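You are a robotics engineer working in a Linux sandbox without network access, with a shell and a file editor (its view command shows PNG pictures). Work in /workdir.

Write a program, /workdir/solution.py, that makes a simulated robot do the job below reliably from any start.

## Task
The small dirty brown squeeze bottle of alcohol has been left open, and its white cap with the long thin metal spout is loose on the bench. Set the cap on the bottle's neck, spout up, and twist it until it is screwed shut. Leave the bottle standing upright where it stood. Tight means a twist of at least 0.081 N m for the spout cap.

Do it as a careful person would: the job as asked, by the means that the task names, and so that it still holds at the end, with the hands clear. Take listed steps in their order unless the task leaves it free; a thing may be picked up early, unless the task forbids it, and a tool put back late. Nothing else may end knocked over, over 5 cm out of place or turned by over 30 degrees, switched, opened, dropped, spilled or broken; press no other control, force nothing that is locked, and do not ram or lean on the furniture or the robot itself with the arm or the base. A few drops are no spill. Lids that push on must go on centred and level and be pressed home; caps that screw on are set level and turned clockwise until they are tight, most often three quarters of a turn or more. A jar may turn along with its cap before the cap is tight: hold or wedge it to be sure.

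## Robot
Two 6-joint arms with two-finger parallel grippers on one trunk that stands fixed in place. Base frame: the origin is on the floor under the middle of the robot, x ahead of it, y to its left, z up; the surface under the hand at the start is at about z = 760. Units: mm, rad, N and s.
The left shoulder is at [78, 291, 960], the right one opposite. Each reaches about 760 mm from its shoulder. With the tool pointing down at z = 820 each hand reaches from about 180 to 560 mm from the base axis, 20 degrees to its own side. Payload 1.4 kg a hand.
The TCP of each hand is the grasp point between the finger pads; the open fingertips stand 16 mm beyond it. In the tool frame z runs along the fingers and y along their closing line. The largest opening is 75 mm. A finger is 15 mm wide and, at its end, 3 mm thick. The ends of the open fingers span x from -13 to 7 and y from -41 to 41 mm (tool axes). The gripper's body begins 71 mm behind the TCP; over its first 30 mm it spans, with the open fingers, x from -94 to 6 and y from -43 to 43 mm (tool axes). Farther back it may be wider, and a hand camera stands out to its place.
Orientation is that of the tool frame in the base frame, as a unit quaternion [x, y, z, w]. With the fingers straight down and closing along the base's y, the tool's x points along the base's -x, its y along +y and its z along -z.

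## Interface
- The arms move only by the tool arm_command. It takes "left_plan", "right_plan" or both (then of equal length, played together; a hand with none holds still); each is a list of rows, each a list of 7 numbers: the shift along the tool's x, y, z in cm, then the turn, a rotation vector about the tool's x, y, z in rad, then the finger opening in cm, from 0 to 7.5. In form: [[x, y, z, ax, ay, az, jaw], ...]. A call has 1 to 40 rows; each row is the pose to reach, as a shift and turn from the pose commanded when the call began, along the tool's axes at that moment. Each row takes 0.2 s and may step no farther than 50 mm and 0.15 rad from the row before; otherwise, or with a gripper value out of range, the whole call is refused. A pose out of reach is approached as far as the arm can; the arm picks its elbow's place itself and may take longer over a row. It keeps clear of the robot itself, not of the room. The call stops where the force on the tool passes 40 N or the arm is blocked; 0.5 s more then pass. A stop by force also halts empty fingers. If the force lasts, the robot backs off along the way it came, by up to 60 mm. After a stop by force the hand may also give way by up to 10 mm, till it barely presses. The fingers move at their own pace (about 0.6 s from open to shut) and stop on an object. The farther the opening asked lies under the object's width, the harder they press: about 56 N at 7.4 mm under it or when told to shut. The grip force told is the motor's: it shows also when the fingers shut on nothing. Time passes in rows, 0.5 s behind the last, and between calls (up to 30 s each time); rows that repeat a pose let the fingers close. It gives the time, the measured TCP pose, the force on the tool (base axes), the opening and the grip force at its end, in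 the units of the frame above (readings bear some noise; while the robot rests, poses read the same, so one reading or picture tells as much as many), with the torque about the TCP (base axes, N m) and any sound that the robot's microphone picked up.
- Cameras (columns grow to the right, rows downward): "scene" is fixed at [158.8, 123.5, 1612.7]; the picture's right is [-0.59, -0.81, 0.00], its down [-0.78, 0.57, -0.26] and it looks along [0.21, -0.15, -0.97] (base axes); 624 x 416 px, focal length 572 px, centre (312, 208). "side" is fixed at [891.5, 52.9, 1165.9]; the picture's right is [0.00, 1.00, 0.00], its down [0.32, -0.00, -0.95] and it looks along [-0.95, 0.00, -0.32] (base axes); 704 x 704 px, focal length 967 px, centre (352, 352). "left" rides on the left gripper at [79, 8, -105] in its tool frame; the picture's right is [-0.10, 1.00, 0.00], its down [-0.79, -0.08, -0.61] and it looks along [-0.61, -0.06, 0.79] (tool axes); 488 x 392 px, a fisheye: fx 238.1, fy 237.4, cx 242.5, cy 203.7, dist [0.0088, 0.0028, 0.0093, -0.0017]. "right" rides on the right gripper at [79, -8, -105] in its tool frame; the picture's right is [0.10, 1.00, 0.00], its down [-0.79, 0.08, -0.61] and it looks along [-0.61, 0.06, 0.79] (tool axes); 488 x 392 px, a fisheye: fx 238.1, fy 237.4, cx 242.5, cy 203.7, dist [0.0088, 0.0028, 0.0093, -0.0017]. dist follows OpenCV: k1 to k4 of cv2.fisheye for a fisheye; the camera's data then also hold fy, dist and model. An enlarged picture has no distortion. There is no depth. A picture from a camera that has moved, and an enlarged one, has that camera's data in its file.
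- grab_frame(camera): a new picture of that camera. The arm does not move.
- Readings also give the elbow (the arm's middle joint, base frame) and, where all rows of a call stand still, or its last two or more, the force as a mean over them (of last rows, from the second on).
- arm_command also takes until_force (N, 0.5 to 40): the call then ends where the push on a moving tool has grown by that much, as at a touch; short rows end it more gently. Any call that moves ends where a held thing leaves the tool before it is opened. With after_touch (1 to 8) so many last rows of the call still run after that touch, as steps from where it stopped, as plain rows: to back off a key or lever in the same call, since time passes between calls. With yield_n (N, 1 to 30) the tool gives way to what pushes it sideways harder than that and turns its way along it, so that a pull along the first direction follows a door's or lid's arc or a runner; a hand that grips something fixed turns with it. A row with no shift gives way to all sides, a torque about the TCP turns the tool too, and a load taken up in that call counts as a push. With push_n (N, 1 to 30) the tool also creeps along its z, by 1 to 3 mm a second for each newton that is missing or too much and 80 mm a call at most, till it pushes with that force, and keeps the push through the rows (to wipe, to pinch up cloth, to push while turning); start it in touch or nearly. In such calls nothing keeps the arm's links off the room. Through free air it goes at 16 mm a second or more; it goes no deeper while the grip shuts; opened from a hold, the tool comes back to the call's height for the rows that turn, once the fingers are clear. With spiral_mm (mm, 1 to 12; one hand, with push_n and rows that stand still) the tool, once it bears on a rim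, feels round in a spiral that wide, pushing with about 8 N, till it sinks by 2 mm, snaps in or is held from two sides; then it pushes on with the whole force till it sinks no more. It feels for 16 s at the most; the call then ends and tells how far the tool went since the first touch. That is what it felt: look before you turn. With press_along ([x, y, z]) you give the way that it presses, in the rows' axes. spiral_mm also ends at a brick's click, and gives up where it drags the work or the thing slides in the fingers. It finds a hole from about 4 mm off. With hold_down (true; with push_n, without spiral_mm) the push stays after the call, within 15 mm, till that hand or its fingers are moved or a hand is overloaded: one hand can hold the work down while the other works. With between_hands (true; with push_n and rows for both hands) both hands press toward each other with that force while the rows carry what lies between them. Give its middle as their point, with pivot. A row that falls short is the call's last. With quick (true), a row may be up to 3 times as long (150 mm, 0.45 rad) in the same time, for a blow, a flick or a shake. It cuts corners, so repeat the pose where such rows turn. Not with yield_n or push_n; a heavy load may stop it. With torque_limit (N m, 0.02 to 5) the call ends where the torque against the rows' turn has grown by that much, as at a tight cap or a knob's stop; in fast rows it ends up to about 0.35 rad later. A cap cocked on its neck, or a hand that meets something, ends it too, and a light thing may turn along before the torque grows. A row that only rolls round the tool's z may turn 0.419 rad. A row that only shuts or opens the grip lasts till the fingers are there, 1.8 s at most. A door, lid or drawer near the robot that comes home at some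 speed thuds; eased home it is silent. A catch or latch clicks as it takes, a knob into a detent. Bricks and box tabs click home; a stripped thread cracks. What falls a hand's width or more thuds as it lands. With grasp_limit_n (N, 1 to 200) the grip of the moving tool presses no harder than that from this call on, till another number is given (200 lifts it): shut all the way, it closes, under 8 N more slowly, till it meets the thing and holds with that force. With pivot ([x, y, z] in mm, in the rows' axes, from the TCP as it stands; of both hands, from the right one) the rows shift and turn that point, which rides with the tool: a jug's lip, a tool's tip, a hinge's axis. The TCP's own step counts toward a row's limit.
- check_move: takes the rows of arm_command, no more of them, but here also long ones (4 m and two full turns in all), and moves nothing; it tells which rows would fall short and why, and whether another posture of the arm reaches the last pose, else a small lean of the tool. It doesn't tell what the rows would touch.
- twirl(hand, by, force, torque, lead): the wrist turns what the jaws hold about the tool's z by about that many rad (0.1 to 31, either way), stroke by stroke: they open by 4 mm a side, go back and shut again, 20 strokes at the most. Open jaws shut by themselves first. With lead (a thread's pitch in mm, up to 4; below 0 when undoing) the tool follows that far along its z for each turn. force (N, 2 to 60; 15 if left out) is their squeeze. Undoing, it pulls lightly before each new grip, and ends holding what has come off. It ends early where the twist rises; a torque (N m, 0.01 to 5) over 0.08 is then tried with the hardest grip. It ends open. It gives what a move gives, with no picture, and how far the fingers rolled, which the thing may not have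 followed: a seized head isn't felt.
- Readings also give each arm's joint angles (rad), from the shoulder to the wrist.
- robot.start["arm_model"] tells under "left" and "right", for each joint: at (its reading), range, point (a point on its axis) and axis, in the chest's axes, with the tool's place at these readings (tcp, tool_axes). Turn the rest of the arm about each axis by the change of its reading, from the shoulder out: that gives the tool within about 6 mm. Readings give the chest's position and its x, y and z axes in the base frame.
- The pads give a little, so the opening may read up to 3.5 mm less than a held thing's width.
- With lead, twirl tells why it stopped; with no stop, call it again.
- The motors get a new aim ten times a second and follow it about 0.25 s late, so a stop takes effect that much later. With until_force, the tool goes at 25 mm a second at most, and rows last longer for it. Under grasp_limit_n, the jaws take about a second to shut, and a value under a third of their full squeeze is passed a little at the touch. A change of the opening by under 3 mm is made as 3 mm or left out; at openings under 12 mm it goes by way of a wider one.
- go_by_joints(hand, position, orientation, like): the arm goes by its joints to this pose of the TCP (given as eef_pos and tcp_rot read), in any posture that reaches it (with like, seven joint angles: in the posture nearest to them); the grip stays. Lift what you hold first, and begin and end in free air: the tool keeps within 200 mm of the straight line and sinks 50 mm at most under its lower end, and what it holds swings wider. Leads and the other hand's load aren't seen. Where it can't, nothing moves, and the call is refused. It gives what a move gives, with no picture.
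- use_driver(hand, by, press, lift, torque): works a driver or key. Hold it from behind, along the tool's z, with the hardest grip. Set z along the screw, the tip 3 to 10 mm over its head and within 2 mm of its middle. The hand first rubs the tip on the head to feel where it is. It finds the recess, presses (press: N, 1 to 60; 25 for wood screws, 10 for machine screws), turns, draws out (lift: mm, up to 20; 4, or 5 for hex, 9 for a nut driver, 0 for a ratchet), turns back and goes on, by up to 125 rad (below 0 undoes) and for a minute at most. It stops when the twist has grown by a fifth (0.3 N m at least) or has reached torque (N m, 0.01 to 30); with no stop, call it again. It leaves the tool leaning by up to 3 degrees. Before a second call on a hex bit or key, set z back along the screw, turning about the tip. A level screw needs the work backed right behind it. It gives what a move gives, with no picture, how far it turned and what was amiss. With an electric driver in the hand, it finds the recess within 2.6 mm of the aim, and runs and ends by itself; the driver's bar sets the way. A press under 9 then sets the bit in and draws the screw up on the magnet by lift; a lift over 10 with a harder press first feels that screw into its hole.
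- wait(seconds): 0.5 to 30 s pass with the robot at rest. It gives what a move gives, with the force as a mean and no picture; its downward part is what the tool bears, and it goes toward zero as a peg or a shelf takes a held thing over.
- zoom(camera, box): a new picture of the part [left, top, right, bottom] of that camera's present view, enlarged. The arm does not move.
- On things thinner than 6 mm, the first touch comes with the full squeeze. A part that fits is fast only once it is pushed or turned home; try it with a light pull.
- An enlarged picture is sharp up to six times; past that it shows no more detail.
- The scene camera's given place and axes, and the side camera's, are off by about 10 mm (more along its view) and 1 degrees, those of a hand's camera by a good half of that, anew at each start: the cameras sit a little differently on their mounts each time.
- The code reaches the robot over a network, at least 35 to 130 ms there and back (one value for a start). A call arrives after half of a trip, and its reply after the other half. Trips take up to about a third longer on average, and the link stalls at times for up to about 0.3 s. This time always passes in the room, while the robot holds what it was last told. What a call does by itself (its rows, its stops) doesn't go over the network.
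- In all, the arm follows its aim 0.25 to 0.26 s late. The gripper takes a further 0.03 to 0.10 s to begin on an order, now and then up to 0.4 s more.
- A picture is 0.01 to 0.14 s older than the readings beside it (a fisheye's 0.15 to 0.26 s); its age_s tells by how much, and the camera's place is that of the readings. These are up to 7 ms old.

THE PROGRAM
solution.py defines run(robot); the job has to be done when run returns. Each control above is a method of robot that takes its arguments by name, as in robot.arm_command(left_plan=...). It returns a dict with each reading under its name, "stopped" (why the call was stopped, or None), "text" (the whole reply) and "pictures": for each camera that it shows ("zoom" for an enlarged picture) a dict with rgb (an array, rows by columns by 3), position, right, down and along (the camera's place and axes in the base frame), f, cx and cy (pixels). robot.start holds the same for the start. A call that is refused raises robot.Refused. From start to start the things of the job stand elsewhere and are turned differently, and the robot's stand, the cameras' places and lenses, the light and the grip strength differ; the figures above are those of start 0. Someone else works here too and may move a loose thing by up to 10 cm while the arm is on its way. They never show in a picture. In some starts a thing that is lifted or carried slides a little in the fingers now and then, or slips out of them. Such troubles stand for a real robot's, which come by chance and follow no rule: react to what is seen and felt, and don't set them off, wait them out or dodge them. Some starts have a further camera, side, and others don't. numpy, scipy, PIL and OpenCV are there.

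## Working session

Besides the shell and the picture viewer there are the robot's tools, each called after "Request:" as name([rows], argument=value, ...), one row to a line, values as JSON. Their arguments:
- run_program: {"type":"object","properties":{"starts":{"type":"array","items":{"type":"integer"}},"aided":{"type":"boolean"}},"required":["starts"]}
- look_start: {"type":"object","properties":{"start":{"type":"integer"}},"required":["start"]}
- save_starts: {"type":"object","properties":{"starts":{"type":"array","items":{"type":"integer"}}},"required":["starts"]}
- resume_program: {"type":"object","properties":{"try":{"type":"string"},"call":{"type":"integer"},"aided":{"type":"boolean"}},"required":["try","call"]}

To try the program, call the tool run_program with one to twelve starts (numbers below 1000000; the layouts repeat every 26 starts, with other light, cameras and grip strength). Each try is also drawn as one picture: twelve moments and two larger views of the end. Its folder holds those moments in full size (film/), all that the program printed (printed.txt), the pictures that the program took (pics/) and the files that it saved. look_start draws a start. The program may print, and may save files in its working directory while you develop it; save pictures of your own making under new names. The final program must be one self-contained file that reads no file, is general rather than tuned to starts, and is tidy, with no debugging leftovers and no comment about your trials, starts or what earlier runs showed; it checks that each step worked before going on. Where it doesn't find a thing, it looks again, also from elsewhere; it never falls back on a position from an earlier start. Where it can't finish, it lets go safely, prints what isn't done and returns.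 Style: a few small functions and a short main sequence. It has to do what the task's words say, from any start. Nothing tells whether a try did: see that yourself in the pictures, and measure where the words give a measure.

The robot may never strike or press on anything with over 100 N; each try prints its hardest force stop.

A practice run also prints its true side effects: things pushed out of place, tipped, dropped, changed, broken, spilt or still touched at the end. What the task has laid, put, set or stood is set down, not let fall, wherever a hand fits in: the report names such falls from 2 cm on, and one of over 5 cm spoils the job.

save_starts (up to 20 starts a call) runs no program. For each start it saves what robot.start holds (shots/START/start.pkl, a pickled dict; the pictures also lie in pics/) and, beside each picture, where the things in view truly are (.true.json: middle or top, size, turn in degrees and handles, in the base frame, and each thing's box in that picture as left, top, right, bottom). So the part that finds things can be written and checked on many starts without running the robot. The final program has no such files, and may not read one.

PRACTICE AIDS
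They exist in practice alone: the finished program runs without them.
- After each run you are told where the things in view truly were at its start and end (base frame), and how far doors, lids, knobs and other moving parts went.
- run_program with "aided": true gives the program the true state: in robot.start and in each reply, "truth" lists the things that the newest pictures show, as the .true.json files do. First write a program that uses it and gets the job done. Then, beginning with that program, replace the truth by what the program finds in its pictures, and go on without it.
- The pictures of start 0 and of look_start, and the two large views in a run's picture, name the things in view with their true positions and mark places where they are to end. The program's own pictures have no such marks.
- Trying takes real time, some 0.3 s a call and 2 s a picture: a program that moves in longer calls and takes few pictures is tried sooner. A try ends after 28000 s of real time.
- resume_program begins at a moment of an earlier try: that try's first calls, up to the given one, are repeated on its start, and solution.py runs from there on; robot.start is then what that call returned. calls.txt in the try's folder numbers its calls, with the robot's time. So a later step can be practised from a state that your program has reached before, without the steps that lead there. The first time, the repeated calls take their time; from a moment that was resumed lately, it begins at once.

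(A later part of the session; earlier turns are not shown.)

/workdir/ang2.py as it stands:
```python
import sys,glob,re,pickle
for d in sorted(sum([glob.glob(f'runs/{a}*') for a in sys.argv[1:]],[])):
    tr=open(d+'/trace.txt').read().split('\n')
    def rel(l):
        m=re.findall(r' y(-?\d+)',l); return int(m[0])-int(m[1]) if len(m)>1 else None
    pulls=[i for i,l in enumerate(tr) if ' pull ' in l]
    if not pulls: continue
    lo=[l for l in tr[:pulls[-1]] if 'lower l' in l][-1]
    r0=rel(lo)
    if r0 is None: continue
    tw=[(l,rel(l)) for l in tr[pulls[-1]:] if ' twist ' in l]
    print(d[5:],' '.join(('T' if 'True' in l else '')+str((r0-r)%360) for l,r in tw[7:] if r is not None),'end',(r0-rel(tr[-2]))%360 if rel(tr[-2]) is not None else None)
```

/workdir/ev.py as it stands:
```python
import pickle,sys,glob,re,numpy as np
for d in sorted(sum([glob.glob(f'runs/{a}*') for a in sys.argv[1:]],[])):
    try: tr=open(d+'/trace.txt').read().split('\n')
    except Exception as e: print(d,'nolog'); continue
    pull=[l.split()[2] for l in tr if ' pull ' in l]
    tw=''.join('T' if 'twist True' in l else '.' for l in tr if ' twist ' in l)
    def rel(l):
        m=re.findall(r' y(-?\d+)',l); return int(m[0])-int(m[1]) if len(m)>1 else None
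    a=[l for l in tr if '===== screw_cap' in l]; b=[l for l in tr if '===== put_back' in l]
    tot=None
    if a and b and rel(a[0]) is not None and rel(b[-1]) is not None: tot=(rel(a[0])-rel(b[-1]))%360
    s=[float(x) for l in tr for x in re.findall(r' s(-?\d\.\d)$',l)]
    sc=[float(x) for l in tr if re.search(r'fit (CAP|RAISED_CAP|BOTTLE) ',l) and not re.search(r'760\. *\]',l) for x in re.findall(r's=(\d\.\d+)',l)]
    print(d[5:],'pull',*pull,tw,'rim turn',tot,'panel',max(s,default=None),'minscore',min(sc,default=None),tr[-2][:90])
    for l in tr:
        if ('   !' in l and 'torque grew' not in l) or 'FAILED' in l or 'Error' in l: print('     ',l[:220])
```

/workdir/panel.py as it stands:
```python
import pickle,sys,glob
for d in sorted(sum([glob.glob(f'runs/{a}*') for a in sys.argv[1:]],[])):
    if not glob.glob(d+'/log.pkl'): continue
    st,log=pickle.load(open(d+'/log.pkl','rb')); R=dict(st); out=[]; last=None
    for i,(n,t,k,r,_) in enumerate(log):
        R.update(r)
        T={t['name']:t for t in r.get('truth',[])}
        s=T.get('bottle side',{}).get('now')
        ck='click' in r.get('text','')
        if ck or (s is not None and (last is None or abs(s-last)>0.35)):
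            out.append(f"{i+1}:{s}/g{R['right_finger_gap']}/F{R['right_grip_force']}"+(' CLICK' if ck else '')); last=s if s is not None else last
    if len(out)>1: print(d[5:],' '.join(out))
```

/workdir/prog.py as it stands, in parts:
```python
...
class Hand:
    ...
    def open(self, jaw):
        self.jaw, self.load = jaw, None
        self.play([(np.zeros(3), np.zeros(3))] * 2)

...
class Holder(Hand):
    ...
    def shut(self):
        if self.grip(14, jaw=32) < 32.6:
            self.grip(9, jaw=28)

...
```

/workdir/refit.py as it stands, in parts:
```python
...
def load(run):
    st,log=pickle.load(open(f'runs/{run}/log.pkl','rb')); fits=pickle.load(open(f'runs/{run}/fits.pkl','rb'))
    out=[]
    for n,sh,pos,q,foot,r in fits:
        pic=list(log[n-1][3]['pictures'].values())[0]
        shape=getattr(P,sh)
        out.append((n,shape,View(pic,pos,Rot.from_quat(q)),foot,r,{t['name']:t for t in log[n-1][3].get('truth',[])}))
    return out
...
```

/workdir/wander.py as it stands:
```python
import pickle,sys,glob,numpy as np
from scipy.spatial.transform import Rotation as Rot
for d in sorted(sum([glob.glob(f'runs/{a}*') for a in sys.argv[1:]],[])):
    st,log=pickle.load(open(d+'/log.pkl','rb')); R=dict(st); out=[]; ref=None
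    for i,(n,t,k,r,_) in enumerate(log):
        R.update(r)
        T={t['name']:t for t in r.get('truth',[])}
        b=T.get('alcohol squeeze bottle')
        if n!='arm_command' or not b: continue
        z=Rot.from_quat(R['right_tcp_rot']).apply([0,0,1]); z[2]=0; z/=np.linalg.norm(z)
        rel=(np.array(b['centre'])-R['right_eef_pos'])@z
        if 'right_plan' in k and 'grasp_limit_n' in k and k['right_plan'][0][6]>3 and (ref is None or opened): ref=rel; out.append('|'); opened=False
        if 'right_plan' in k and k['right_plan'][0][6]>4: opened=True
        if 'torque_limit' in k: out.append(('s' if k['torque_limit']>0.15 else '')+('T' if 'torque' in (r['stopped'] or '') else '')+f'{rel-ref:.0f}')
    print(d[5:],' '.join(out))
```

```bash
cd /workdir && cp prog.py solution.py; python ang2.py 036; python wander.py 036; python panel.py 036; python ev.py 036 | cut -c1-200
```

```text
036_start1044 256 T261 T263 269 270 270 270 270 T270 end 269
036_start1049 251 T260 T265 T271 271 271 271 271 T270 end 270
036_start1050 253 T262 T265 271 T271 271 272 272 271 end 271
036_start1044 | | 0 -0 1 0 0 0 -0 0 T1 T1 s2 s2 s3 | s-0 s0 sT1 |
036_start1049 | | T1 1 1 1 1 1 1 1 T0 T2 sT3 s3 s3 | s2 s5 sT7 |
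036_start1050 | | 0 0 1 1 1 0 1 1 T0 T-0 s0 sT-0 s1 | s-1 s-1 s-0 |
036_start1044 1:-0.0/g75.0/F0.0 46:2.0/g32.5/F7.4 68:-0.0/g75.0/F0.2 75:2.1/g32.3/F7.6 210:1.5/g33.0/F11.7 221:-0.0/g75.0/F0.0 227:1.7/g33.0/F10.8 258:1.3/g33.4/F12.0 273:-0.0/g75.0/F0.1 279:1.6/g33.2/F10.2 299:-0.0/g75.0/F0.0
036_start1049 1:-0.0/g75.1/F0.0 56:2.4/g32.2/F8.5 73:-0.0/g74.4/F0.1 79:2.8/g31.8/F8.6 121:2.8/g31.8/F9.1 CLICK 201:2.4/g32.2/F10.7 220:-0.0/g74.7/F0.2 226:1.4/g33.3/F7.3 249:0.8/g33.7/F11.5 255:-0.0/g33.7/F10.4
036_start1050 1:-0.0/g75.1/F0.1 45:2.3/g32.6/F8.4 61:-0.0/g74.8/F0.1 69:2.3/g32.3/F9.0 196:1.9/g33.0/F11.6 207:-0.0/g74.5/F0.0 213:1.7/g33.3/F7.7 228:1.3/g33.3/F9.0 252:-0.0/g74.8/F0.0 263:1.5/g33.3/F12.6 284:-0.0/g75.1/F0.0
036_start1044 pull 2.7 .........TT.....T rim turn 244 panel 2.3 minscore 0.5 [302] end | cap 518,-31,844 y150 t0 bot 518,-31,760 y-19 t0 s-0.0 real 581
036_start1049 pull 2.3 .T.......TTT....T rim turn 241 panel 2.9 minscore 0.5 [298] end | cap 446,-99,844 y113 t0 bot 446,-99,760 y124 t0 s-0.0 real 579
      [79]    ! ['stopped in row 3 (right hand): the held thing left the tool; the commanded pose is now the measured one'] | cap 373,150,774 y113 t2 bot 385,63,760 y-159 t0 s2.8
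      [121]    ! ['heard: click'] | cap 387,66,847 y71 t1 bot 388,66,760 y-159 t1 s2.8
036_start1050 pull 1.8 .........TT.T.... rim turn 242 panel 2.5 minscore 0.48 [287] end | cap 453,-125,844 y156 t0 bot 453,-125,760 y-20 t0 s-0.0 real 548
```

```bash
cd /workdir && cat > g2.py <<'E'
import pickle,sys,glob
for d in sorted(sum([glob.glob(f'runs/{a}*') for a in sys.argv[1:]],[])):
    if not glob.glob(d+'/log.pkl'): continue
    st,log=pickle.load(open(d+'/log.pkl','rb')); out=[]
    for i,(n,t,k,r,_) in enumerate(log):
        if 'right_plan' in k and k.get('grasp_limit_n',99)<12:
            f=lambda r:f"{r['right_finger_gap']}/{r['right_grip_force']}/"+str({t['name']:t for t in r.get('truth',[])}.get('bottle side',{}).get('now'))
            out.append(f(log[i-1][3])+'>'+f(r)+('*' if r['stopped'] else ''))
    if out: print(d[5:],' '.join(out))
E
python g2.py 032 033 034 036
```

```text
032_start29 32.5/7.7/2.1>32.5/7.9/2.1 31.9/0.0/-0.0>27.9/0.1/-0.0
032_start35 32.2/8.5/2.3>32.2/7.7/2.3 32.2/8.0/2.3>32.2/8.2/2.3
032_start4 32.5/7.5/2.1>32.5/7.1/2.1 31.8/9.1/2.8>31.8/8.3/2.8 32.5/9.4/2.0>32.5/9.2/2.0
032_start61 32.2/7.8/2.4>32.2/8.3/2.4 32.2/8.4/2.3>32.2/8.2/2.3
032_start9 32.2/7.9/2.4>32.2/7.9/2.4 32.5/8.1/2.2>32.5/8.4/2.2
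033_start29 32.5/8.2/2.1>32.5/8.1/2.1 32.3/8.3/2.3>32.3/8.1/2.3 32.5/7.9/2.0>32.5/8.1/2.0
033_start4 32.5/7.5/2.1>32.5/7.5/2.1
033_start55 32.5/7.7/2.1>32.5/8.0/2.1
033_start56 32.4/7.6/2.1>32.4/7.9/2.1 32.2/8.1/2.2>32.2/7.6/2.2
033_start68 32.5/8.4/2.3>32.5/8.3/2.3
034_start64 32.3/7.9/2.2>32.3/8.0/2.2
036_start1044 32.5/7.4/2.0>32.5/7.6/2.0 32.3/7.6/2.1>32.3/7.7/2.1
036_start1049 32.2/8.5/2.4>32.2/8.6/2.4 31.8/8.6/2.8>31.8/8.7/2.8
036_start1050 32.3/9.0/2.3>32.3/7.9/2.3
```

```bash
cd /workdir && sed -i 's/if self.grip(14, jaw=32) < 32.6:/if self.grip(14, jaw=32.4) < 32.95:/' prog.py && grep -n "32.4" prog.py && cat prog.py dev/wrap.py > solution.py
```

```text
483:        if self.grip(14, jaw=32.4) < 32.95:
```

Request:
run_program(starts=[1049,1050,4,81,92,93,94,99], aided=true)

```text
start 1049: the program ran to its end; ended at 503 s after 372 calls; force stops 0; side effects: none; picture: runs/037_start1049/film.png
truly, at the start (base frame, mm): alcohol squeeze bottle middle [445.0, -101.0, 802.0], turned 179.0 degrees; spout cap middle [360.0, -40.0, 782.0], turned 90.0 degrees; bottle side middle [431.0, -101.0, 797.0], slid to -0.0 (shut 0.0, open 5.0); three-wing screwdriver middle [547.0, 72.0, 822.0], turned 90.0 degrees; flat screwdriver middle [547.0, 48.0, 822.0], turned 90.0 degrees; star screwdriver middle [547.0, 24.0, 822.0], turned 90.0 degrees; screwdriver rack middle [545.0, 35.0, 794.0], turned 90.0 degrees; bottle cap middle [610.0, 165.0, 872.0], turned 30.0 degrees; customer phone middle [585.0, -245.0, 764.0], turned 92.0 degrees; bit case lid middle [581.0, -365.0, 780.0], turned to -0.0 degrees (shut 0.0, open 110.0); customer phone middle [582.0, -158.0, 764.0], turned 88.0 degrees; bit case middle [580.0, -365.0, 769.0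], turned 90.0 degrees; alcohol refill bottle middle [610.0, 165.0, 817.0], turned 30.0 degrees; bottle cap middle [640.0, 245.0, 892.0], turned 30.0 degrees; solder reel middle [560.0, -470.0, 774.0], turned 110.0 degrees; replacement battery middle [585.0, -70.0, 762.0], turned 93.0 degrees
truly, at the end (base frame, mm): alcohol squeeze bottle middle [444.0, -99.0, 802.0], turned 100.0 degrees; spout cap middle [444.0, -99.0, 867.0], turned 88.0 degrees; bottle side middle [442.0, -85.0, 797.0], slid to -0.0 (shut 0.0, open 5.0); soldering iron middle [555.0, 333.0, 798.0], turned 90.0 degrees; iron rest middle [555.0, 360.0, 781.0], turned 90.0 degrees; bit case lid middle [581.0, -365.0, 780.0], turned to -0.0 degrees (shut 0.0, open 110.0); bit case middle [580.0, -365.0, 769.0], turned 90.0 degrees; customer phone middle [585.0, -245.0, 764.0], turned 92.0 degrees; solder reel middle [560.0, -470.0, 774.0], turned 110.0 degrees; bottle cap middle [640.0, 245.0, 892.0], turned 30.0 degrees; bottle cap middle [610.0, 165.0, 872.0], turned 30.0 degrees; soldering iron cord middle [554.0, 542.0, 764.0]; customer phone middle [582.0, -158.0, 764.0], turned 88.0 degrees; three-wing screwdriver middle [547.0, 72.0, 822.0], turned 90.0 degrees; distilled water bottle middle [640.0, 245.0, 827.0], turned 30.0 degrees; alcohol refill bottle middle [610.0, 165.0, 817.0], turned 30.0 degrees
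truly, parts that move: bottle side slides from 0 (shut) to 5 (open) mm: -0 at the start, -0 to 2.5 on the way, -0 at the end; bit case lid turns from 0 (shut) to 110 (open) degrees: -0 at the start, -0 to -0 on the way, -0 at the end; soldering dial turns from 0 (shut) to 180 (open) degrees: 0 at the start, 0 to 0 on the way, 0 at the end
Trouble: the right hand has lost its hold.
Done: the cap is screwed tight and the bottle stands where it stood.

start 1050: the program ran to its end; ended at 332 s after 249 calls; force stops 0; side effects: none; picture: runs/037_start1050/film.png
truly, at the start (base frame, mm): alcohol squeeze bottle middle [459.0, -126.0, 802.0], turned -14.0 degrees; spout cap middle [360.0, 10.0, 782.0], turned 90.0 degrees; bottle side middle [473.0, -129.0, 797.0], slid to -0.0 (shut 0.0, open 5.0); star screwdriver middle [547.0, 74.0, 822.0], turned 90.0 degrees; flat screwdriver middle [547.0, 98.0, 822.0], turned 90.0 degrees; three-wing screwdriver middle [547.0, 122.0, 822.0], turned 90.0 degrees; screwdriver rack middle [545.0, 85.0, 794.0], turned 90.0 degrees; customer phone middle [585.0, -195.0, 764.0], turned 92.0 degrees; customer phone middle [582.0, -108.0, 764.0], turned 88.0 degrees; bit case lid middle [582.0, -315.0, 780.0], turned to -0.0 degrees (shut 0.0, open 110.0); bit case middle [580.0, -315.0, 769.0], turned 90.0 degrees; bottle cap middle [610.0, 215.0, 872.0], turned 30.0 degrees; replacement battery middle [585.0, -20.0, 762.0], turned 93.0 degrees; alcohol refill bottle middle [610.0, 215.0, 817.0], turned 30.0 degrees; solder reel middle [560.0, -420.0, 774.0], turned 110.0 degrees; jar lid middle [675.0, -290.0, 832.0], turned 100.0 degrees
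truly, at the end (base frame, mm): alcohol squeeze bottle middle [456.0, -123.0, 802.0], turned -15.0 degrees; spout cap middle [456.0, -123.0, 867.0], turned 157.0 degrees; bottle side middle [470.0, -126.0, 797.0], slid to -0.0 (shut 0.0, open 5.0); solder reel middle [560.0, -420.0, 774.0], turned 110.0 degrees; soldering iron middle [555.0, 383.0, 798.0], turned 90.0 degrees; bit case lid middle [582.0, -315.0, 780.0], turned to -0.0 degrees (shut 0.0, open 110.0); bit case middle [580.0, -315.0, 769.0], turned 90.0 degrees; iron rest middle [555.0, 410.0, 781.0], turned 90.0 degrees; three-wing screwdriver middle [547.0, 122.0, 822.0], turned 90.0 degrees; bottle cap middle [610.0, 215.0, 872.0], turned 30.0 degrees; flat screwdriver middle [547.0, 98.0, 822.0], turned 90.0 degrees; bottle cap middle [640.0, 295.0, 892.0], turned 30.0 degrees; customer phone middle [585.0, -195.0, 764.0], turned 92.0 degrees; star screwdriver middle [547.0, 74.0, 822.0], turned 90.0 degrees; alcohol refill bottle middle [610.0, 215.0, 817.0], turned 30.0 degrees; screwdriver rack middle [545.0, 85.0, 794.0], turned 90.0 degrees
truly, parts that move: bottle side slides from 0 (shut) to 5 (open) mm: -0 at the start, -0 to 2.7 on the way, -0 at the end; bit case lid turns from 0 (shut) to 110 (open) degrees: -0 at the start, -0 to -0 on the way, -0 at the end
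Done: the cap is screwed tight and the bottle stands where it stood.

start 4: the program ran to its end; ended at 383 s after 279 calls; force stops 0; side effects: none; picture: runs/037_start4/film.png
truly, at the start (base frame, mm): alcohol squeeze bottle middle [519.0, -34.0, 802.0], turned 1.0 degrees; spout cap middle [410.0, 10.0, 782.0], turned 90.0 degrees; bottle side middle [533.0, -34.0, 797.0], slid to -0.0 (shut 0.0, open 5.0); three-wing screwdriver middle [597.0, 122.0, 822.0], turned 90.0 degrees; flat screwdriver middle [597.0, 98.0, 822.0], turned 90.0 degrees; star screwdriver middle [597.0, 74.0, 822.0], turned 90.0 degrees; screwdriver rack middle [595.0, 85.0, 794.0], turned 90.0 degrees; bottle cap middle [660.0, 215.0, 872.0], turned 30.0 degrees; customer phone middle [632.0, -108.0, 764.0], turned 88.0 degrees; alcohol refill bottle middle [660.0, 215.0, 817.0], turned 30.0 degrees; customer phone middle [635.0, -195.0, 764.0], turned 92.0 degrees; replacement battery middle [635.0, -20.0, 762.0], turned 93.0 degrees; bit case lid middle [631.0, -315.0, 780.0], turned to -0.0 degrees (shut 0.0, open 110.0)
truly, at the end (base frame, mm): alcohol squeeze bottle middle [521.0, -33.0, 802.0], turned -21.0 degrees; soldering iron middle [605.0, 383.0, 798.0], turned 90.0 degrees; solder reel middle [610.0, -420.0, 774.0], turned 110.0 degrees; iron rest middle [605.0, 410.0, 781.0], turned 90.0 degrees; bit case lid middle [631.0, -315.0, 780.0], turned to -0.0 degrees (shut 0.0, open 110.0); spout cap middle [521.0, -33.0, 867.0], turned 146.0 degrees; bit case middle [630.0, -315.0, 769.0], turned 90.0 degrees; three-wing screwdriver middle [597.0, 122.0, 822.0], turned 90.0 degrees; bottle cap middle [660.0, 215.0, 872.0], turned 30.0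 degrees; flat screwdriver middle [597.0, 98.0, 822.0], turned 90.0 degrees
truly, parts that move: bottle side slides from 0 (shut) to 5 (open) mm: -0 at the start, -0 to 2.4 on the way, -0 at the end; bit case lid turns from 0 (shut) to 110 (open) degrees: -0 at the start, -0 to -0 on the way, -0 at the end
Done: the cap is screwed tight and the bottle stands where it stood.

start 81: the program ran to its end; ended at 421 s after 306 calls; force stops 0; side effects: none; picture: runs/037_start81/film.png
truly, at the start (base frame, mm): alcohol squeeze bottle middle [464.0, -64.0, 802.0], turned -161.0 degrees; bottle side middle [451.0, -69.0, 797.0], slid to -0.0 (shut 0.0, open 5.0); spout cap middle [410.0, -40.0, 782.0], turned 90.0 degrees; three-wing screwdriver middle [597.0, 72.0, 822.0], turned 90.0 degrees; flat screwdriver middle [597.0, 48.0, 822.0], turned 90.0 degrees; star screwdriver middle [597.0, 24.0, 822.0], turned 90.0 degrees; screwdriver rack middle [595.0, 35.0, 794.0], turned 90.0 degrees; customer phone middle [632.0, -158.0, 764.0], turned 88.0 degrees; bottle cap middle [660.0, 165.0, 872.0], turned 30.0 degrees; customer phone middle [635.0, -245.0, 764.0], turned 92.0 degrees; replacement battery middle [635.0, -70.0, 762.0], turned 93.0 degrees
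truly, at the end (base frame, mm): alcohol squeeze bottle middle [464.0, -62.0, 802.0], turned 136.0 degrees; spout cap middle [464.0, -62.0, 867.0], turned 113.0 degrees; bottle side middle [453.0, -52.0, 797.0], slid to -0.0 (shut 0.0, open 5.0); soldering iron middle [605.0, 333.0, 798.0], turned 90.0 degrees; bit case lid middle [632.0, -365.0, 780.0], turned to -0.0 degrees (shut 0.0, open 110.0); bit case middle [630.0, -365.0, 769.0], turned 90.0 degrees; iron rest middle [605.0, 360.0, 781.0], turned 90.0 degrees; solder reel middle [610.0, -470.0, 774.0], turned 110.0 degrees; customer phone middle [635.0, -245.0, 764.0], turned 92.0 degrees; customer phone middle [632.0, -158.0, 764.0], turned 88.0 degrees; three-wing screwdriver middle [597.0, 72.0, 822.0], turned 90.0 degrees; bottle cap middle [660.0, 165.0, 872.0], turned 30.0 degrees; bottle cap middle [690.0, 245.0, 892.0], turned 30.0 degrees
truly, parts that move: bottle side slides from 0 (shut) to 5 (open) mm: -0 at the start, -0 to 2 on the way, -0 at the end; bit case lid turns from 0 (shut) to 110 (open) degrees: -0 at the start, -0 to -0 on the way, -0 at the end
Done: the cap is screwed tight and the bottle stands where it stood.

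start 92: the program ran to its end; ended at 325 s after 247 calls; force stops 0; side effects: none; picture: runs/037_start92/film.png
truly, at the start (base frame, mm): alcohol squeeze bottle middle [433.0, -57.0, 802.0], turned 177.0 degrees; bottle side middle [419.0, -56.0, 797.0], slid to -0.0 (shut 0.0, open 5.0); spout cap middle [360.0, -40.0, 782.0], turned 90.0 degrees; flat screwdriver middle [547.0, 48.0, 822.0], turned 90.0 degrees; three-wing screwdriver middle [547.0, 72.0, 822.0], turned 90.0 degrees; star screwdriver middle [547.0, 24.0, 822.0], turned 90.0 degrees; screwdriver rack middle [545.0, 35.0, 794.0], turned 90.0 degrees; customer phone middle [582.0, -158.0, 764.0], turned 88.0 degrees; replacement battery middle [585.0, -70.0, 762.0], turned 93.0 degrees; bottle cap middle [610.0, 165.0, 872.0], turned 30.0 degrees; customer phone middle [585.0, -245.0, 764.0], turned 92.0 degrees; alcohol refill bottle middle [610.0, 165.0, 817.0], turned 30.0 degrees; bit case lid middle [582.0, -365.0, 780.0], turned to -0.0 degrees (shut 0.0, open 110.0); bit case middle [580.0, -365.0, 769.0], turned 90.0 degrees; bottle cap middle [640.0, 245.0, 892.0], turned 30.0 degrees; parts tray middle [640.0, 55.0, 767.0], turned 90.0 degrees
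truly, at the end (base frame, mm): alcohol squeeze bottle middle [436.0, -56.0, 802.0], turned 169.0 degrees; soldering iron middle [555.0, 333.0, 798.0], turned 90.0 degrees; spout cap middle [436.0, -56.0, 867.0], turned 164.0 degrees; iron rest middle [555.0, 360.0, 781.0], turned 90.0 degrees; bottle side middle [422.0, -54.0, 797.0], slid to -0.0 (shut 0.0, open 5.0); bit case lid middle [582.0, -365.0, 780.0], turned to -0.0 degrees (shut 0.0, open 110.0); bit case middle [580.0, -365.0, 769.0], turned 90.0 degrees; solder reel middle [560.0, -470.0, 774.0], turned 110.0 degrees; bottle cap middle [640.0, 245.0, 892.0], turned 30.0 degrees; customer phone middle [585.0, -245.0, 764.0], turned 92.0 degrees; bottle cap middle [610.0, 165.0, 872.0], turned 30.0 degrees; three-wing screwdriver middle [547.0, 72.0, 822.0], turned 90.0 degrees; distilled water bottle middle [640.0, 245.0, 827.0], turned 30.0 degrees; customer phone middle [582.0, -158.0, 764.0], turned 88.0 degrees; alcohol refill bottle middle [610.0, 165.0, 817.0], turned 30.0 degrees; flat screwdriver middle [547.0, 48.0, 822.0], turned 90.0 degrees
truly, parts that move: bottle side slides from 0 (shut) to 5 (open) mm: -0 at the start, -0 to 2.3 on the way, -0 at the end; bit case lid turns from 0 (shut) to 110 (open) degrees: -0 at the start, -0 to -0 on the way, -0 at the end; soldering dial turns from 0 (shut) to 180 (open) degrees: 0 at the start, 0 to 0 on the way, 0 at the end
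Done: the cap is screwed tight and the bottle stands where it stood.

start 93: the program ran to its end; ended at 413 s after 312 calls; force stops 0; side effects: none; picture: runs/037_start93/film.png
truly, at the start (base frame, mm): alcohol squeeze bottle middle [464.0, -200.0, 802.0], turned 177.0 degrees; spout cap middle [360.0, -40.0, 782.0], turned 90.0 degrees; bottle side middle [450.0, -199.0, 797.0], slid to -0.0 (shut 0.0, open 5.0); star screwdriver middle [547.0, 24.0, 822.0], turned 90.0 degrees; flat screwdriver middle [547.0, 48.0, 822.0], turned 90.0 degrees; three-wing screwdriver middle [547.0, 72.0, 822.0], turned 90.0 degrees; screwdriver rack middle [545.0, 35.0, 794.0], turned 90.0 degrees; customer phone middle [585.0, -245.0, 764.0], turned 92.0 degrees; bit case lid middle [581.0, -365.0, 780.0], turned to -0.0 degrees (shut 0.0, open 110.0); customer phone middle [582.0, -158.0, 764.0], turned 88.0 degrees; bottle cap middle [610.0, 165.0, 872.0], turned 30.0 degrees; bit case middle [580.0, -365.0, 769.0], turned 90.0 degrees; replacement battery middle [585.0, -70.0, 762.0], turned 93.0 degrees; solder reel middle [560.0, -470.0, 774.0], turned 110.0 degrees; alcohol refill bottle middle [610.0, 165.0, 817.0], turned 30.0 degrees; jar lid middle [675.0, -340.0, 832.0], turned 100.0 degrees
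truly, at the end (base frame, mm): alcohol squeeze bottle middle [466.0, -203.0, 802.0], turned 150.0 degrees; spout cap middle [466.0, -203.0, 867.0], turned 134.0 degrees; bottle side middle [453.0, -196.0, 797.0], slid to -0.0 (shut 0.0, open 5.0); solder reel middle [560.0, -470.0, 774.0], turned 110.0 degrees; bit case lid middle [581.0, -365.0, 780.0], turned to -0.0 degrees (shut 0.0, open 110.0); bit case middle [580.0, -365.0, 769.0], turned 90.0 degrees; bottle cap middle [610.0, 165.0, 872.0], turned 30.0 degrees; three-wing screwdriver middle [547.0, 72.0, 822.0], turned 90.0 degrees; bottle cap middle [640.0, 245.0, 892.0], turned 30.0 degrees; flat screwdriver middle [547.0, 48.0, 822.0], turned 90.0 degrees; customer phone middle [585.0, -245.0, 764.0], turned 92.0 degrees; alcohol refill bottle middle [610.0, 165.0, 817.0], turned 30.0 degrees; distilled water bottle middle [640.0, 245.0, 827.0], turned 30.0 degrees; star screwdriver middle [547.0, 24.0, 822.0], turned 90.0 degrees; screwdriver rack middle [545.0, 35.0, 794.0], turned 90.0 degrees; soldering dial middle [647.0, 451.0, 844.0], turned to 0.0 degrees (shut 0.0, open 180.0)
truly, parts that move: bottle side slides from 0 (shut) to 5 (open) mm: -0 at the start, -0 to 2.4 on the way, -0 at the end; bit case lid turns from 0 (shut) to 110 (open) degrees: -0 at the start, -0 to -0 on the way, -0 at the end; soldering dial turns from 0 (shut) to 180 (open) degrees: 0 at the start, 0 to 0 on the way, 0 at the end
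Done: the cap is screwed tight and the bottle stands where it stood.

start 94: the program ran to its end; ended at 328 s after 246 calls; force stops 0; side effects: none; picture: runs/037_start94/film.png
truly, at the start (base frame, mm): alcohol squeeze bottle middle [445.0, -69.0, 802.0], turned 167.0 degrees; bottle side middle [431.0, -66.0, 797.0], slid to -0.0 (shut 0.0, open 5.0); spout cap middle [360.0, -40.0, 782.0], turned 90.0 degrees; three-wing screwdriver middle [547.0, 72.0, 822.0], turned 90.0 degrees; flat screwdriver middle [547.0, 48.0, 822.0], turned 90.0 degrees; star screwdriver middle [547.0, 24.0, 822.0], turned 90.0 degrees; screwdriver rack middle [545.0, 35.0, 794.0], turned 90.0 degrees; customer phone middle [582.0, -158.0, 764.0], turned 88.0 degrees; customer phone middle [585.0, -245.0, 764.0], turned 92.0 degrees; replacement battery middle [585.0, -70.0, 762.0], turned 93.0 degrees; bottle cap middle [610.0, 165.0, 872.0], turned 30.0 degrees; bit case lid middle [582.0, -365.0, 780.0], turned to -0.0 degrees (shut 0.0, open 110.0); alcohol refill bottle middle [610.0, 165.0, 817.0], turned 30.0 degrees; bit case middle [580.0, -365.0, 769.0], turned 90.0 degrees; bottle cap middle [640.0, 245.0, 892.0], turned 30.0 degrees
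truly, at the end (base frame, mm): alcohol squeeze bottle middle [444.0, -65.0, 802.0], turned 163.0 degrees; spout cap middle [444.0, -65.0, 867.0], turned 164.0 degrees; soldering iron middle [555.0, 333.0, 798.0], turned 90.0 degrees; bottle side middle [430.0, -61.0, 797.0], slid to -0.0 (shut 0.0, open 5.0); iron rest middle [555.0, 360.0, 781.0], turned 90.0 degrees; bit case lid middle [582.0, -365.0, 780.0], turned to -0.0 degrees (shut 0.0, open 110.0); bit case middle [580.0, -365.0, 769.0], turned 90.0 degrees; solder reel middle [560.0, -470.0, 774.0], turned 110.0 degrees; customer phone middle [585.0, -245.0, 764.0], turned 92.0 degrees; bottle cap middle [640.0, 245.0, 892.0], turned 30.0 degrees; bottle cap middle [610.0, 165.0, 872.0], turned 30.0 degrees; customer phone middle [582.0, -158.0, 764.0], turned 88.0 degrees; three-wing screwdriver middle [547.0, 72.0, 822.0], turned 90.0 degrees; distilled water bottle middle [640.0, 245.0, 827.0], turned 30.0 degrees; alcohol refill bottle middle [610.0, 165.0, 817.0], turned 30.0 degrees; jar lid middle [675.0, -340.0, 832.0], turned 100.0 degrees
truly, parts that move: bottle side slides from 0 (shut) to 5 (open) mm: -0 at the start, -0 to 2.3 on the way, -0 at the end; bit case lid turns from 0 (shut) to 110 (open) degrees: -0 at the start, -0 to -0 on the way, -0 at the end; soldering dial turns from 0 (shut) to 180 (open) degrees: 0 at the start, 0 to 0 on the way, 0 at the end
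Done: the cap is screwed tight and the bottle stands where it stood.

start 99: the program ran to its end; ended at 370 s after 276 calls; force stops 0; side effects: none; picture: runs/037_start99/film.png
truly, at the start (base frame, mm): alcohol squeeze bottle middle [378.0, -40.0, 802.0], turned -20.0 degrees; bottle side middle [392.0, -45.0, 797.0], slid to -0.0 (shut 0.0, open 5.0); spout cap middle [360.0, 60.0, 782.0], turned 90.0 degrees; flat screwdriver middle [547.0, 148.0, 822.0], turned 90.0 degrees; three-wing screwdriver middle [547.0, 172.0, 822.0], turned 90.0 degrees; star screwdriver middle [547.0, 124.0, 822.0], turned 90.0 degrees; screwdriver rack middle [545.0, 135.0, 794.0], turned 90.0 degrees; bottle cap middle [610.0, 265.0, 872.0], turned 30.0 degrees; customer phone middle [585.0, -145.0, 764.0], turned 92.0 degrees; customer phone middle [582.0, -58.0, 764.0], turned 88.0 degrees; bit case lid middle [582.0, -265.0, 780.0], turned to -0.0 degrees (shut 0.0, open 110.0); alcohol refill bottle middle [610.0, 265.0, 817.0], turned 30.0 degrees; bit case middle [580.0, -265.0, 769.0], turned 90.0 degrees; replacement battery middle [585.0, 30.0, 762.0], turned 93.0 degrees; bottle cap middle [640.0, 345.0, 892.0], turned 30.0 degrees; solder reel middle [560.0, -370.0, 774.0], turned 110.0 degrees
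truly, at the end (base frame, mm): alcohol squeeze bottle middle [376.0, -40.0, 802.0], turned -43.0 degrees; spout cap middle [376.0, -40.0, 867.0], turned 147.0 degrees; bottle side middle [387.0, -49.0, 797.0], slid to -0.0 (shut 0.0, open 5.0); solder reel middle [560.0, -370.0, 774.0], turned 110.0 degrees; bit case lid middle [582.0, -265.0, 780.0], turned to -0.0 degrees (shut 0.0, open 110.0); soldering iron middle [555.0, 433.0, 798.0], turned 90.0 degrees; bit case middle [580.0, -265.0, 769.0], turned 90.0 degrees; three-wing screwdriver middle [547.0, 172.0, 822.0], turned 90.0 degrees; bottle cap middle [610.0, 265.0, 872.0], turned 30.0 degrees; flat screwdriver middle [547.0, 148.0, 822.0], turned 90.0 degrees; iron rest middle [555.0, 460.0, 781.0], turned 90.0 degrees; star screwdriver middle [547.0, 124.0, 822.0], turned 90.0 degrees; bottle cap middle [640.0, 345.0, 892.0], turned 30.0 degrees; alcohol refill bottle middle [610.0, 265.0, 817.0], turned 30.0 degrees; customer phone middle [585.0, -145.0, 764.0], turned 92.0 degrees; screwdriver rack middle [545.0, 135.0, 794.0], turned 90.0 degrees
truly, parts that move: bottle side slides from 0 (shut) to 5 (open) mm: -0 at the start, -0 to 1.3 on the way, -0 at the end; bit case lid turns from 0 (shut) to 110 (open) degrees: -0 at the start, -0 to -0 on the way, -0 at the end
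Done: the cap is screwed tight and the bottle stands where it stood.
```

```bash
cd /workdir && python ang2.py 037; python wander.py 037; python g2.py 037; python panel.py 037 | cut -c1-260; python ev.py 037 | cut -c1-170
```

```text
037_start1049 254 T261 T261 268 269 270 T270 T270 T271 T270 end 271
037_start1050 251 T260 T263 271 T270 T270 end 270
037_start4 248 T258 T261 266 268 270 T270 T270 end 269
037_start81 256 T261 T263 263 264 264 272 271 T271 end 271
037_start92 T260 T263 270 T271 T270 end 271
037_start93 260 T262 T264 271 271 271 271 T271 T271 end 271
037_start94 258 T263 T266 270 T270 T270 end 271
037_start99 259 T262 T264 T271 271 T270 T270 T270 end 271
037_start1049 | | 2 2 3 3 3 3 3 3 T7 T8 s11 s14 s18 | | T-1 T-1 sT1 sT1 |
037_start1050 | | 0 0 -0 0 0 0 0 0 T0 T-0 s-1 sT-0 sT-1 |
037_start4 | | -0 1 0 1 1 1 1 1 T2 T2 s2 s3 s4 | sT1 sT2 |
037_start81 | | 1 1 2 1 2 2 1 2 T2 T2 s4 s6 s8 | s1 s2 sT3 |
037_start92 | | 0 1 1 1 1 1 1 T2 T2 s3 sT4 sT4 |
037_start93 | | -0 -0 -0 -0 -0 -1 -1 -0 T0 T-0 s2 s3 s1 | s-1 sT-1 sT-1 |
037_start94 | | -0 0 0 0 1 -0 -1 -1 T-0 T0 s2 sT4 sT4 |
037_start99 | | 0 0 0 0 0 0 1 1 T0 T1 sT0 s1 sT3 | sT0 sT1 |
037_start1049 32.2/8.3/2.4>32.2/8.3/2.4 32.6/0.1/-0.0>27.4/0.1/-0.0*
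037_start1050 32.0/8.6/2.5>32.0/8.6/2.5 32.6/8.5/2.2>32.6/8.9/2.2
037_start4 32.5/7.4/2.2>32.5/8.0/2.2 32.5/7.5/2.2>32.5/7.6/2.2 32.9/10.1/1.7>32.9/10.1/1.7
037_start81 32.5/7.4/2.0>32.5/7.1/2.0
037_start92 32.7/8.4/2.1>32.7/8.1/2.1 32.7/8.2/2.1>32.7/8.1/2.1
037_start93 32.5/8.0/2.2>32.5/8.3/2.1 32.5/7.8/2.2>32.5/8.3/2.2 32.2/51.2/2.3>33.0/11.7/1.9
037_start94 32.5/8.6/2.1>32.5/8.8/2.1 32.5/8.4/2.2>32.5/8.6/2.2
037_start1049 1:-0.0/g75.1/F0.0 55:2.4/g32.2/F8.3 73:-0.0/g74.4/F0.0 82:1.2/g33.7/F6.0 178:0.8/g33.7/F8.6 195:-0.0/g33.7/F6.9
037_start1050 1:-0.0/g75.1/F0.1 47:1.7/g33.0/F6.9 48:-0.0/g35.4/F0.2 49:1.7/g33.0/F7.6 70:-0.0/g74.5/F0.0 78:2.5/g32.0/F8.6 192:2.7/g32.3/F9.5 CLICK 213:2.3/g32.6/F10.8 217:-0.0/g75.1/F0.0 224:2.2/g32.6/F8.5 246:-0.0/g74.8/F0.0
037_start4 1:-0.0/g74.9/F0.1 46:2.2/g32.5/F7.4 49:1.7/g32.9/F10.3 68:-0.0/g74.9/F0.0 74:2.2/g32.5/F7.5 199:1.5/g33.2/F11.0 210:-0.0/g74.9/F0.0 216:1.7/g32.9/F10.1 241:1.3/g33.2/F11.7 250:-0.0/g74.9/F0.0 257:1.5/g33.2/F8.8 275:-0.0/g74.5/F0.0
037_start81 1:-0.0/g75.0/F0.1 54:2.0/g32.5/F7.4 81:-0.0/g74.9/F0.0 88:1.4/g33.1/F6.2 214:1.0/g33.5/F8.1 224:-0.0/g75.0/F0.0 231:1.4/g33.3/F8.1 245:1.0/g33.5/F9.6 253:0.6/g33.7/F11.1 260:-0.0/g33.9/F12.0
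037_start92 1:-0.0/g74.9/F0.0 53:2.1/g32.7/F8.4 56:1.7/g32.7/F9.8 74:-0.0/g74.9/F0.1 84:2.1/g32.7/F8.2 194:1.4/g33.1/F11.3 217:-0.0/g74.9/F0.0 223:1.5/g33.1/F11.0 244:-0.0/g74.5/F0.1
037_start93 1:-0.0/g75.0/F0.2 57:2.2/g32.5/F8.0 76:-0.0/g75.0/F0.0 83:2.2/g32.5/F7.8 209:1.4/g33.2/F12.2 220:-0.0/g75.0/F0.1 227:2.3/g32.2/F51.2 228:1.9/g33.0/F11.7 250:1.4/g33.2/F12.0 280:-0.0/g74.5/F0.1 288:0.9/g33.8/F7.1 309:-0.0/g74.5/F0.0
037_start94 1:-0.0/g75.0/F0.0 48:2.1/g32.5/F8.6 63:-0.0/g75.0/F0.1 71:2.2/g32.5/F8.4 196:1.5/g33.0/F11.7 215:-0.0/g75.0/F0.1 222:1.2/g33.5/F6.9 243:-0.0/g74.8/F0.2
037_start99 1:-0.0/g74.9/F0.0 45:1.2/g33.6/F12.4 65:-0.0/g74.6/F0.0 73:1.0/g33.6/F6.9 198:0.6/g33.9/F9.0 199:-0.0/g33.9/F9.1
037_start1049 pull 2.4 .........TT...TTTT rim turn 241 panel 2.5 minscore 0.32 [372] end | cap 444,-99,844 y88 t0 bot 444,-99,760 y100 t0 s-0.0 real 762
      [55]    ! ['stopped in row 3 (right hand): the held thing left the tool; the commanded pose is now the measured one'] | cap 369,149,774 y113 t2 bot 444,-101,760 y17
      [208]    ! ['stopped in row 10 (right hand): the held thing left the tool; the commanded pose is now the measured one'] | cap 387,87,852 y119 t2 bot 385,88,767 y130
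      [213]    ! ['stopped in row 3 (right hand): the held thing left the tool; the commanded pose is now the measured one'] | cap 383,94,844 y125 t0 bot 383,94,760 y135 
      [213] FAILED the right hand has lost its hold | cap 383,94,844 y125 t0 bot 383,94,760 y135 t0 s-0.0
037_start1050 pull 2.4 .........TT.TT rim turn 244 panel 2.7 minscore 0.49 [249] end | cap 456,-123,844 y157 t0 bot 456,-123,760 y-15 t0 s-0.0 real 572
      [78]    ! ['stopped in row 4 (right hand): the held thing left the tool; the commanded pose is now the measured one'] | cap 379,151,776 y110 t1 bot 385,49,760 y14 t
      [192]    ! ['heard: click'] | cap 390,53,846 y177 t0 bot 390,54,761 y6 t1 s2.7
037_start4 pull 2.1 .........TT...TT rim turn 242 panel 2.4 minscore 0.51 [279] end | cap 521,-33,844 y146 t0 bot 521,-33,760 y-21 t0 real 619
      [46]    ! ['stopped in row 3 (right hand): the held thing left the tool; the commanded pose is now the measured one'] | cap 398,164,774 y109 t0 bot 521,-34,760 y0 t
      [74]    ! ['stopped in row 4 (right hand): the held thing left the tool; the commanded pose is now the measured one'] | cap 398,164,774 y110 t0 bot 408,71,760 y20 t
037_start81 pull 2.8 .........TT.....T rim turn 243 panel 2.0 minscore 0.47 [306] end | cap 464,-62,844 y113 t0 bot 464,-62,760 y136 t0 s-0.0 real 681
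      [54]    ! ['stopped in row 4 (right hand): the held thing left the tool; the commanded pose is now the measured one'] | cap 404,169,775 y117 t3 bot 461,-65,760 y-16
      [305]    ! ['right hand out of reach, approached as far as the arm can: row 11 (row 11: joint 4 at its end (1 is at the shoulder); short by 10.'] | cap 464,-62,844 
037_start92 pull 1.6 ........TT.TT rim turn 241 panel 2.3 minscore 0.46 [247] end | cap 436,-56,844 y164 t0 bot 436,-56,760 y169 t0 s-0.0 real 542
      [53]    ! ['stopped in row 4 (right hand): the held thing left the tool; the commanded pose is now the measured one'] | cap 382,155,771 y114 t1 bot 430,-57,760 y177
      [84]    ! ['stopped in row 4 (right hand): the held thing left the tool; the commanded pose is now the measured one'] | cap 382,155,771 y113 t1 bot 387,58,760 y-165
037_start93 pull 1.4 .........TT....TT rim turn 240 panel 2.4 minscore 0.31 [312] end | cap 466,-203,844 y134 t0 bot 466,-203,760 y150 t0 s-0.0 real 691
      [57]    ! ['stopped in row 4 (right hand): the held thing left the tool; the commanded pose is now the measured one'] | cap 381,147,771 y116 t2 bot 464,-200,760 y17
      [83]    ! ['stopped in row 4 (right hand): the held thing left the tool; the commanded pose is now the measured one'] | cap 381,147,771 y116 t2 bot 393,52,760 y-150
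      [227]    ! ['stopped in row 7 (right hand): the held thing left the tool; the commanded pose is now the measured one'] | cap 400,56,844 y164 t0 bot 400,56,760 y180 
037_start94 pull 4.5 .........TT.TT rim turn 239 panel 2.3 minscore 0.46 [246] end | cap 444,-65,844 y164 t0 bot 444,-65,760 y163 t0 s-0.0 real 517
      [48]    ! ['stopped in row 4 (right hand): the held thing left the tool; the commanded pose is now the measured one'] | cap 381,154,776 y113 t2 bot 445,-68,760 y166
      [71]    ! ['stopped in row 4 (right hand): the held thing left the tool; the commanded pose is now the measured one'] | cap 381,154,776 y114 t2 bot 389,50,760 y-170
037_start99 pull 1.9 .........TTT.TTT rim turn 241 panel 1.3 minscore 0.48 [276] end | cap 376,-40,844 y147 t0 bot 376,-40,760 y-43 t0 s-0.0 real 646
```

```bash
cd /workdir && awk '/===== snug_cap/{f=1} f' runs/037_start1049/trace.txt | grep -v -E "fit RAISED|settle l|grip l" | head -36 | cut -c1-175; echo; grep -B3 -A3 "^\[227\]" runs/037_start93/trace.txt | cut -c1-190 | head -14
```

```text
[188] ===== snug_cap | cap 387,77,848 y165 t1 bot 386,77,764 y167 t1 s0.7
[195] twist False tip [-1.8  2.6 -4.5] Tz 0.11 | cap 388,81,850 y147 t2 bot 386,81,765 y156 t2 s-0.0
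[202] twist False tip [-3.3  2.4 -4.4] Tz 0.05 | cap 388,84,852 y131 t2 bot 386,85,767 y141 t2 s-0.0
[208]    ! ['stopped in row 10 (right hand): the held thing left the tool; the commanded pose is now the measured one'] | cap 387,87,852 y119 t2 bot 385,88,767 y130 t2 s-0.0
[208] twist Left tip [-3.4  1.9 -3.9] Tz 0.00 | cap 387,87,852 y119 t2 bot 385,88,767 y130 t2 s-0.0
[212] grip r 32.6 0.1 | cap 384,88,844 y119 t0 bot 384,88,760 y129 t0 s-0.0
[213]    ! ['stopped in row 3 (right hand): the held thing left the tool; the commanded pose is now the measured one'] | cap 383,94,844 y125 t0 bot 383,94,760 y135 t0 s-0.0
[213] grip r 27.4 0.1 | cap 383,94,844 y125 t0 bot 383,94,760 y135 t0 s-0.0
[213] FAILED the right hand has lost its hold | cap 383,94,844 y125 t0 bot 383,94,760 y135 t0 s-0.0
[213] ===== let_go | cap 383,94,844 y125 t0 bot 383,94,760 y135 t0 s-0.0
[219] ===== survey | cap 383,94,844 y125 t0 bot 383,94,760 y135 t0 s-0.0
[224] fit Fingertips [-4.7  1.2 -4.6] 0.74
[225] look l True dp [  7.1 -13.7  -1.4] dq [ 3.1  1.9 -1.5]
[225] mount left n=3 [  84.4    6.2 -100.5]
[228] fit Fingertips [-1.8 -0.5  1.5] 0.68
[229] look r True dp [  3.1 -26.1   0.5] dq [-0.6 -1.4  1.4]
[229] mount right n=3 [  81.6   -7.4 -106.2]
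[230] ===== take_bottle | cap 383,94,844 y125 t0 bot 383,94,760 y135 t0 s-0.0
[231] fit CAPPED_BOTTLE [ 359.6 -377.6  760. ] d=[-17.9   2.4   0. ] s=0.35 | cap 383,94,844 y125 t0 bot 383,94,760 y135 t0 s-0.0
[231] fit CAPPED_BOTTLE [ 655.6 -169.1  760. ] d=[6.6 2.4 0. ] s=0.39 | cap 383,94,844 y125 t0 bot 383,94,760 y135 t0 s-0.0
[231] fit CAPPED_BOTTLE [ 541.6 -135.5  760. ] d=[  2.1 -15.    0. ] s=0.27 | cap 383,94,844 y125 t0 bot 383,94,760 y135 t0 s-0.0
[231] fit CAPPED_BOTTLE [ 569.6 -114.9  760. ] d=[-14.9   4.1   0. ] s=0.42 | cap 383,94,844 y125 t0 bot 383,94,760 y135 t0 s-0.0
[231] fit CAPPED_BOTTLE [555.2 -89.4 760. ] d=[17.2 -0.4  0. ] s=0.25 | cap 383,94,844 y125 t0 bot 383,94,760 y135 t0 s-0.0
[231] fit CAPPED_BOTTLE [566.4 -91.2 760. ] d=[-13.6  -6.7   0. ] s=0.41 | cap 383,94,844 y125 t0 bot 383,94,760 y135 t0 s-0.0
[231] fit CAPPED_BOTTLE [645.3 -79.4 760. ] d=[ 8.3 -9.9  0. ] s=0.40 | cap 383,94,844 y125 t0 bot 383,94,760 y135 t0 s-0.0
[231] fit CAPPED_BOTTLE [540.  -33.5 760. ] d=[ 0.5 19.5  0. ] s=0.55 | cap 383,94,844 y125 t0 bot 383,94,760 y135 t0 s-0.0
[231] fit CAPPED_BOTTLE [626.6 -12.7 760. ] d=[18.1 13.3  0. ] s=0.37 | cap 383,94,844 y125 t0 bot 383,94,760 y135 t0 s-0.0
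[231] fit CAPPED_BOTTLE [589.8  45.1 760. ] d=[ 15.8 -11.4   0. ] s=0.41 | cap 383,94,844 y125 t0 bot 383,94,760 y135 t0 s-0.0
[231] fit CAPPED_BOTTLE [386.7  67.  760. ] d=[-5.8 -6.   0. ] s=0.60 | cap 383,94,844 y125 t0 bot 383,94,760 y135 t0 s-0.0
[231] find bottle [386.7  67.  760. ]
[233] look r True dp [  3.5 -29.3  -1. ] dq [-0.3 -1.7  1.2]
[234] fit CAPPED_BOTTLE [386.8  65.  760.4] d=[ 0.  -1.9  0.4] s=0.51 | cap 383,94,844 y125 t0 bot 383,94,760 y135 t0 s-0.0
[234] fit CAPPED_BOTTLE [386.8  65.  760.2] d=[ 0.  -1.9  0.2] s=0.51 | cap 383,94,844 y125 t0 bot 383,94,760 y135 t0 s-0.0
[236] look r True dp [  3.5 -29.9  -1.1] dq [-0.2 -1.6  1.1]
[237] fit CAPPED_BOTTLE [386.9  65.3 761.5] d=[0.1 0.3 1.3] s=0.53 | cap 383,94,844 y125 t0 bot 383,94,760 y135 t0 s-0.0
[237] fit CAPPED_BOTTLE [386.9  65.3 761.5] d=[0.1 0.3 1.3] s=0.53 | cap 383,94,844 y125 t0 bot 383,94,760 y135 t0 s-0.0

[222] fit CAPPED_BOTTLE [401.9  87.6 763.7] d=[ 5.3 -3.8 -1.7] s=0.44 | cap 401,57,844 y165 t0 bot 401,57,760 y-179 t0 s-0.0
[222] fit CAPPED_BOTTLE [401.9  87.6 763.7] d=[ 5.3 -3.8 -1.7] s=0.44 | cap 401,57,844 y165 t0 bot 401,57,760 y-179 t0 s-0.0
[225] settle r n=3 e=[0.3 0.2 0.3]
[227]    ! ['stopped in row 7 (right hand): the held thing left the tool; the commanded pose is now the measured one'] | cap 400,56,844 y164 t0 bot 400,56,760 y180 t0 s2.3
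[227] grip r 32.2 51.2 | cap 400,56,844 y164 t0 bot 400,56,760 y180 t0 s2.3
[228] grip r 33.0 11.7 | cap 400,56,844 y164 t0 bot 400,56,760 y180 t0 s1.9
[228] ===== steady_bottle | cap 400,56,844 y164 t0 bot 400,56,760 y180 t0 s1.9
[230] look r True dp [ 4.7 27.8 -3.7] dq [-3.7  2.6  1.2]
```

```bash
cd /workdir && cp dev/prog_v8.py prog.py && cp prog.py solution.py && md5sum solution.py
```

```text
718da6ea9cdd920c7d48fa3fa3a8041d  solution.py
```

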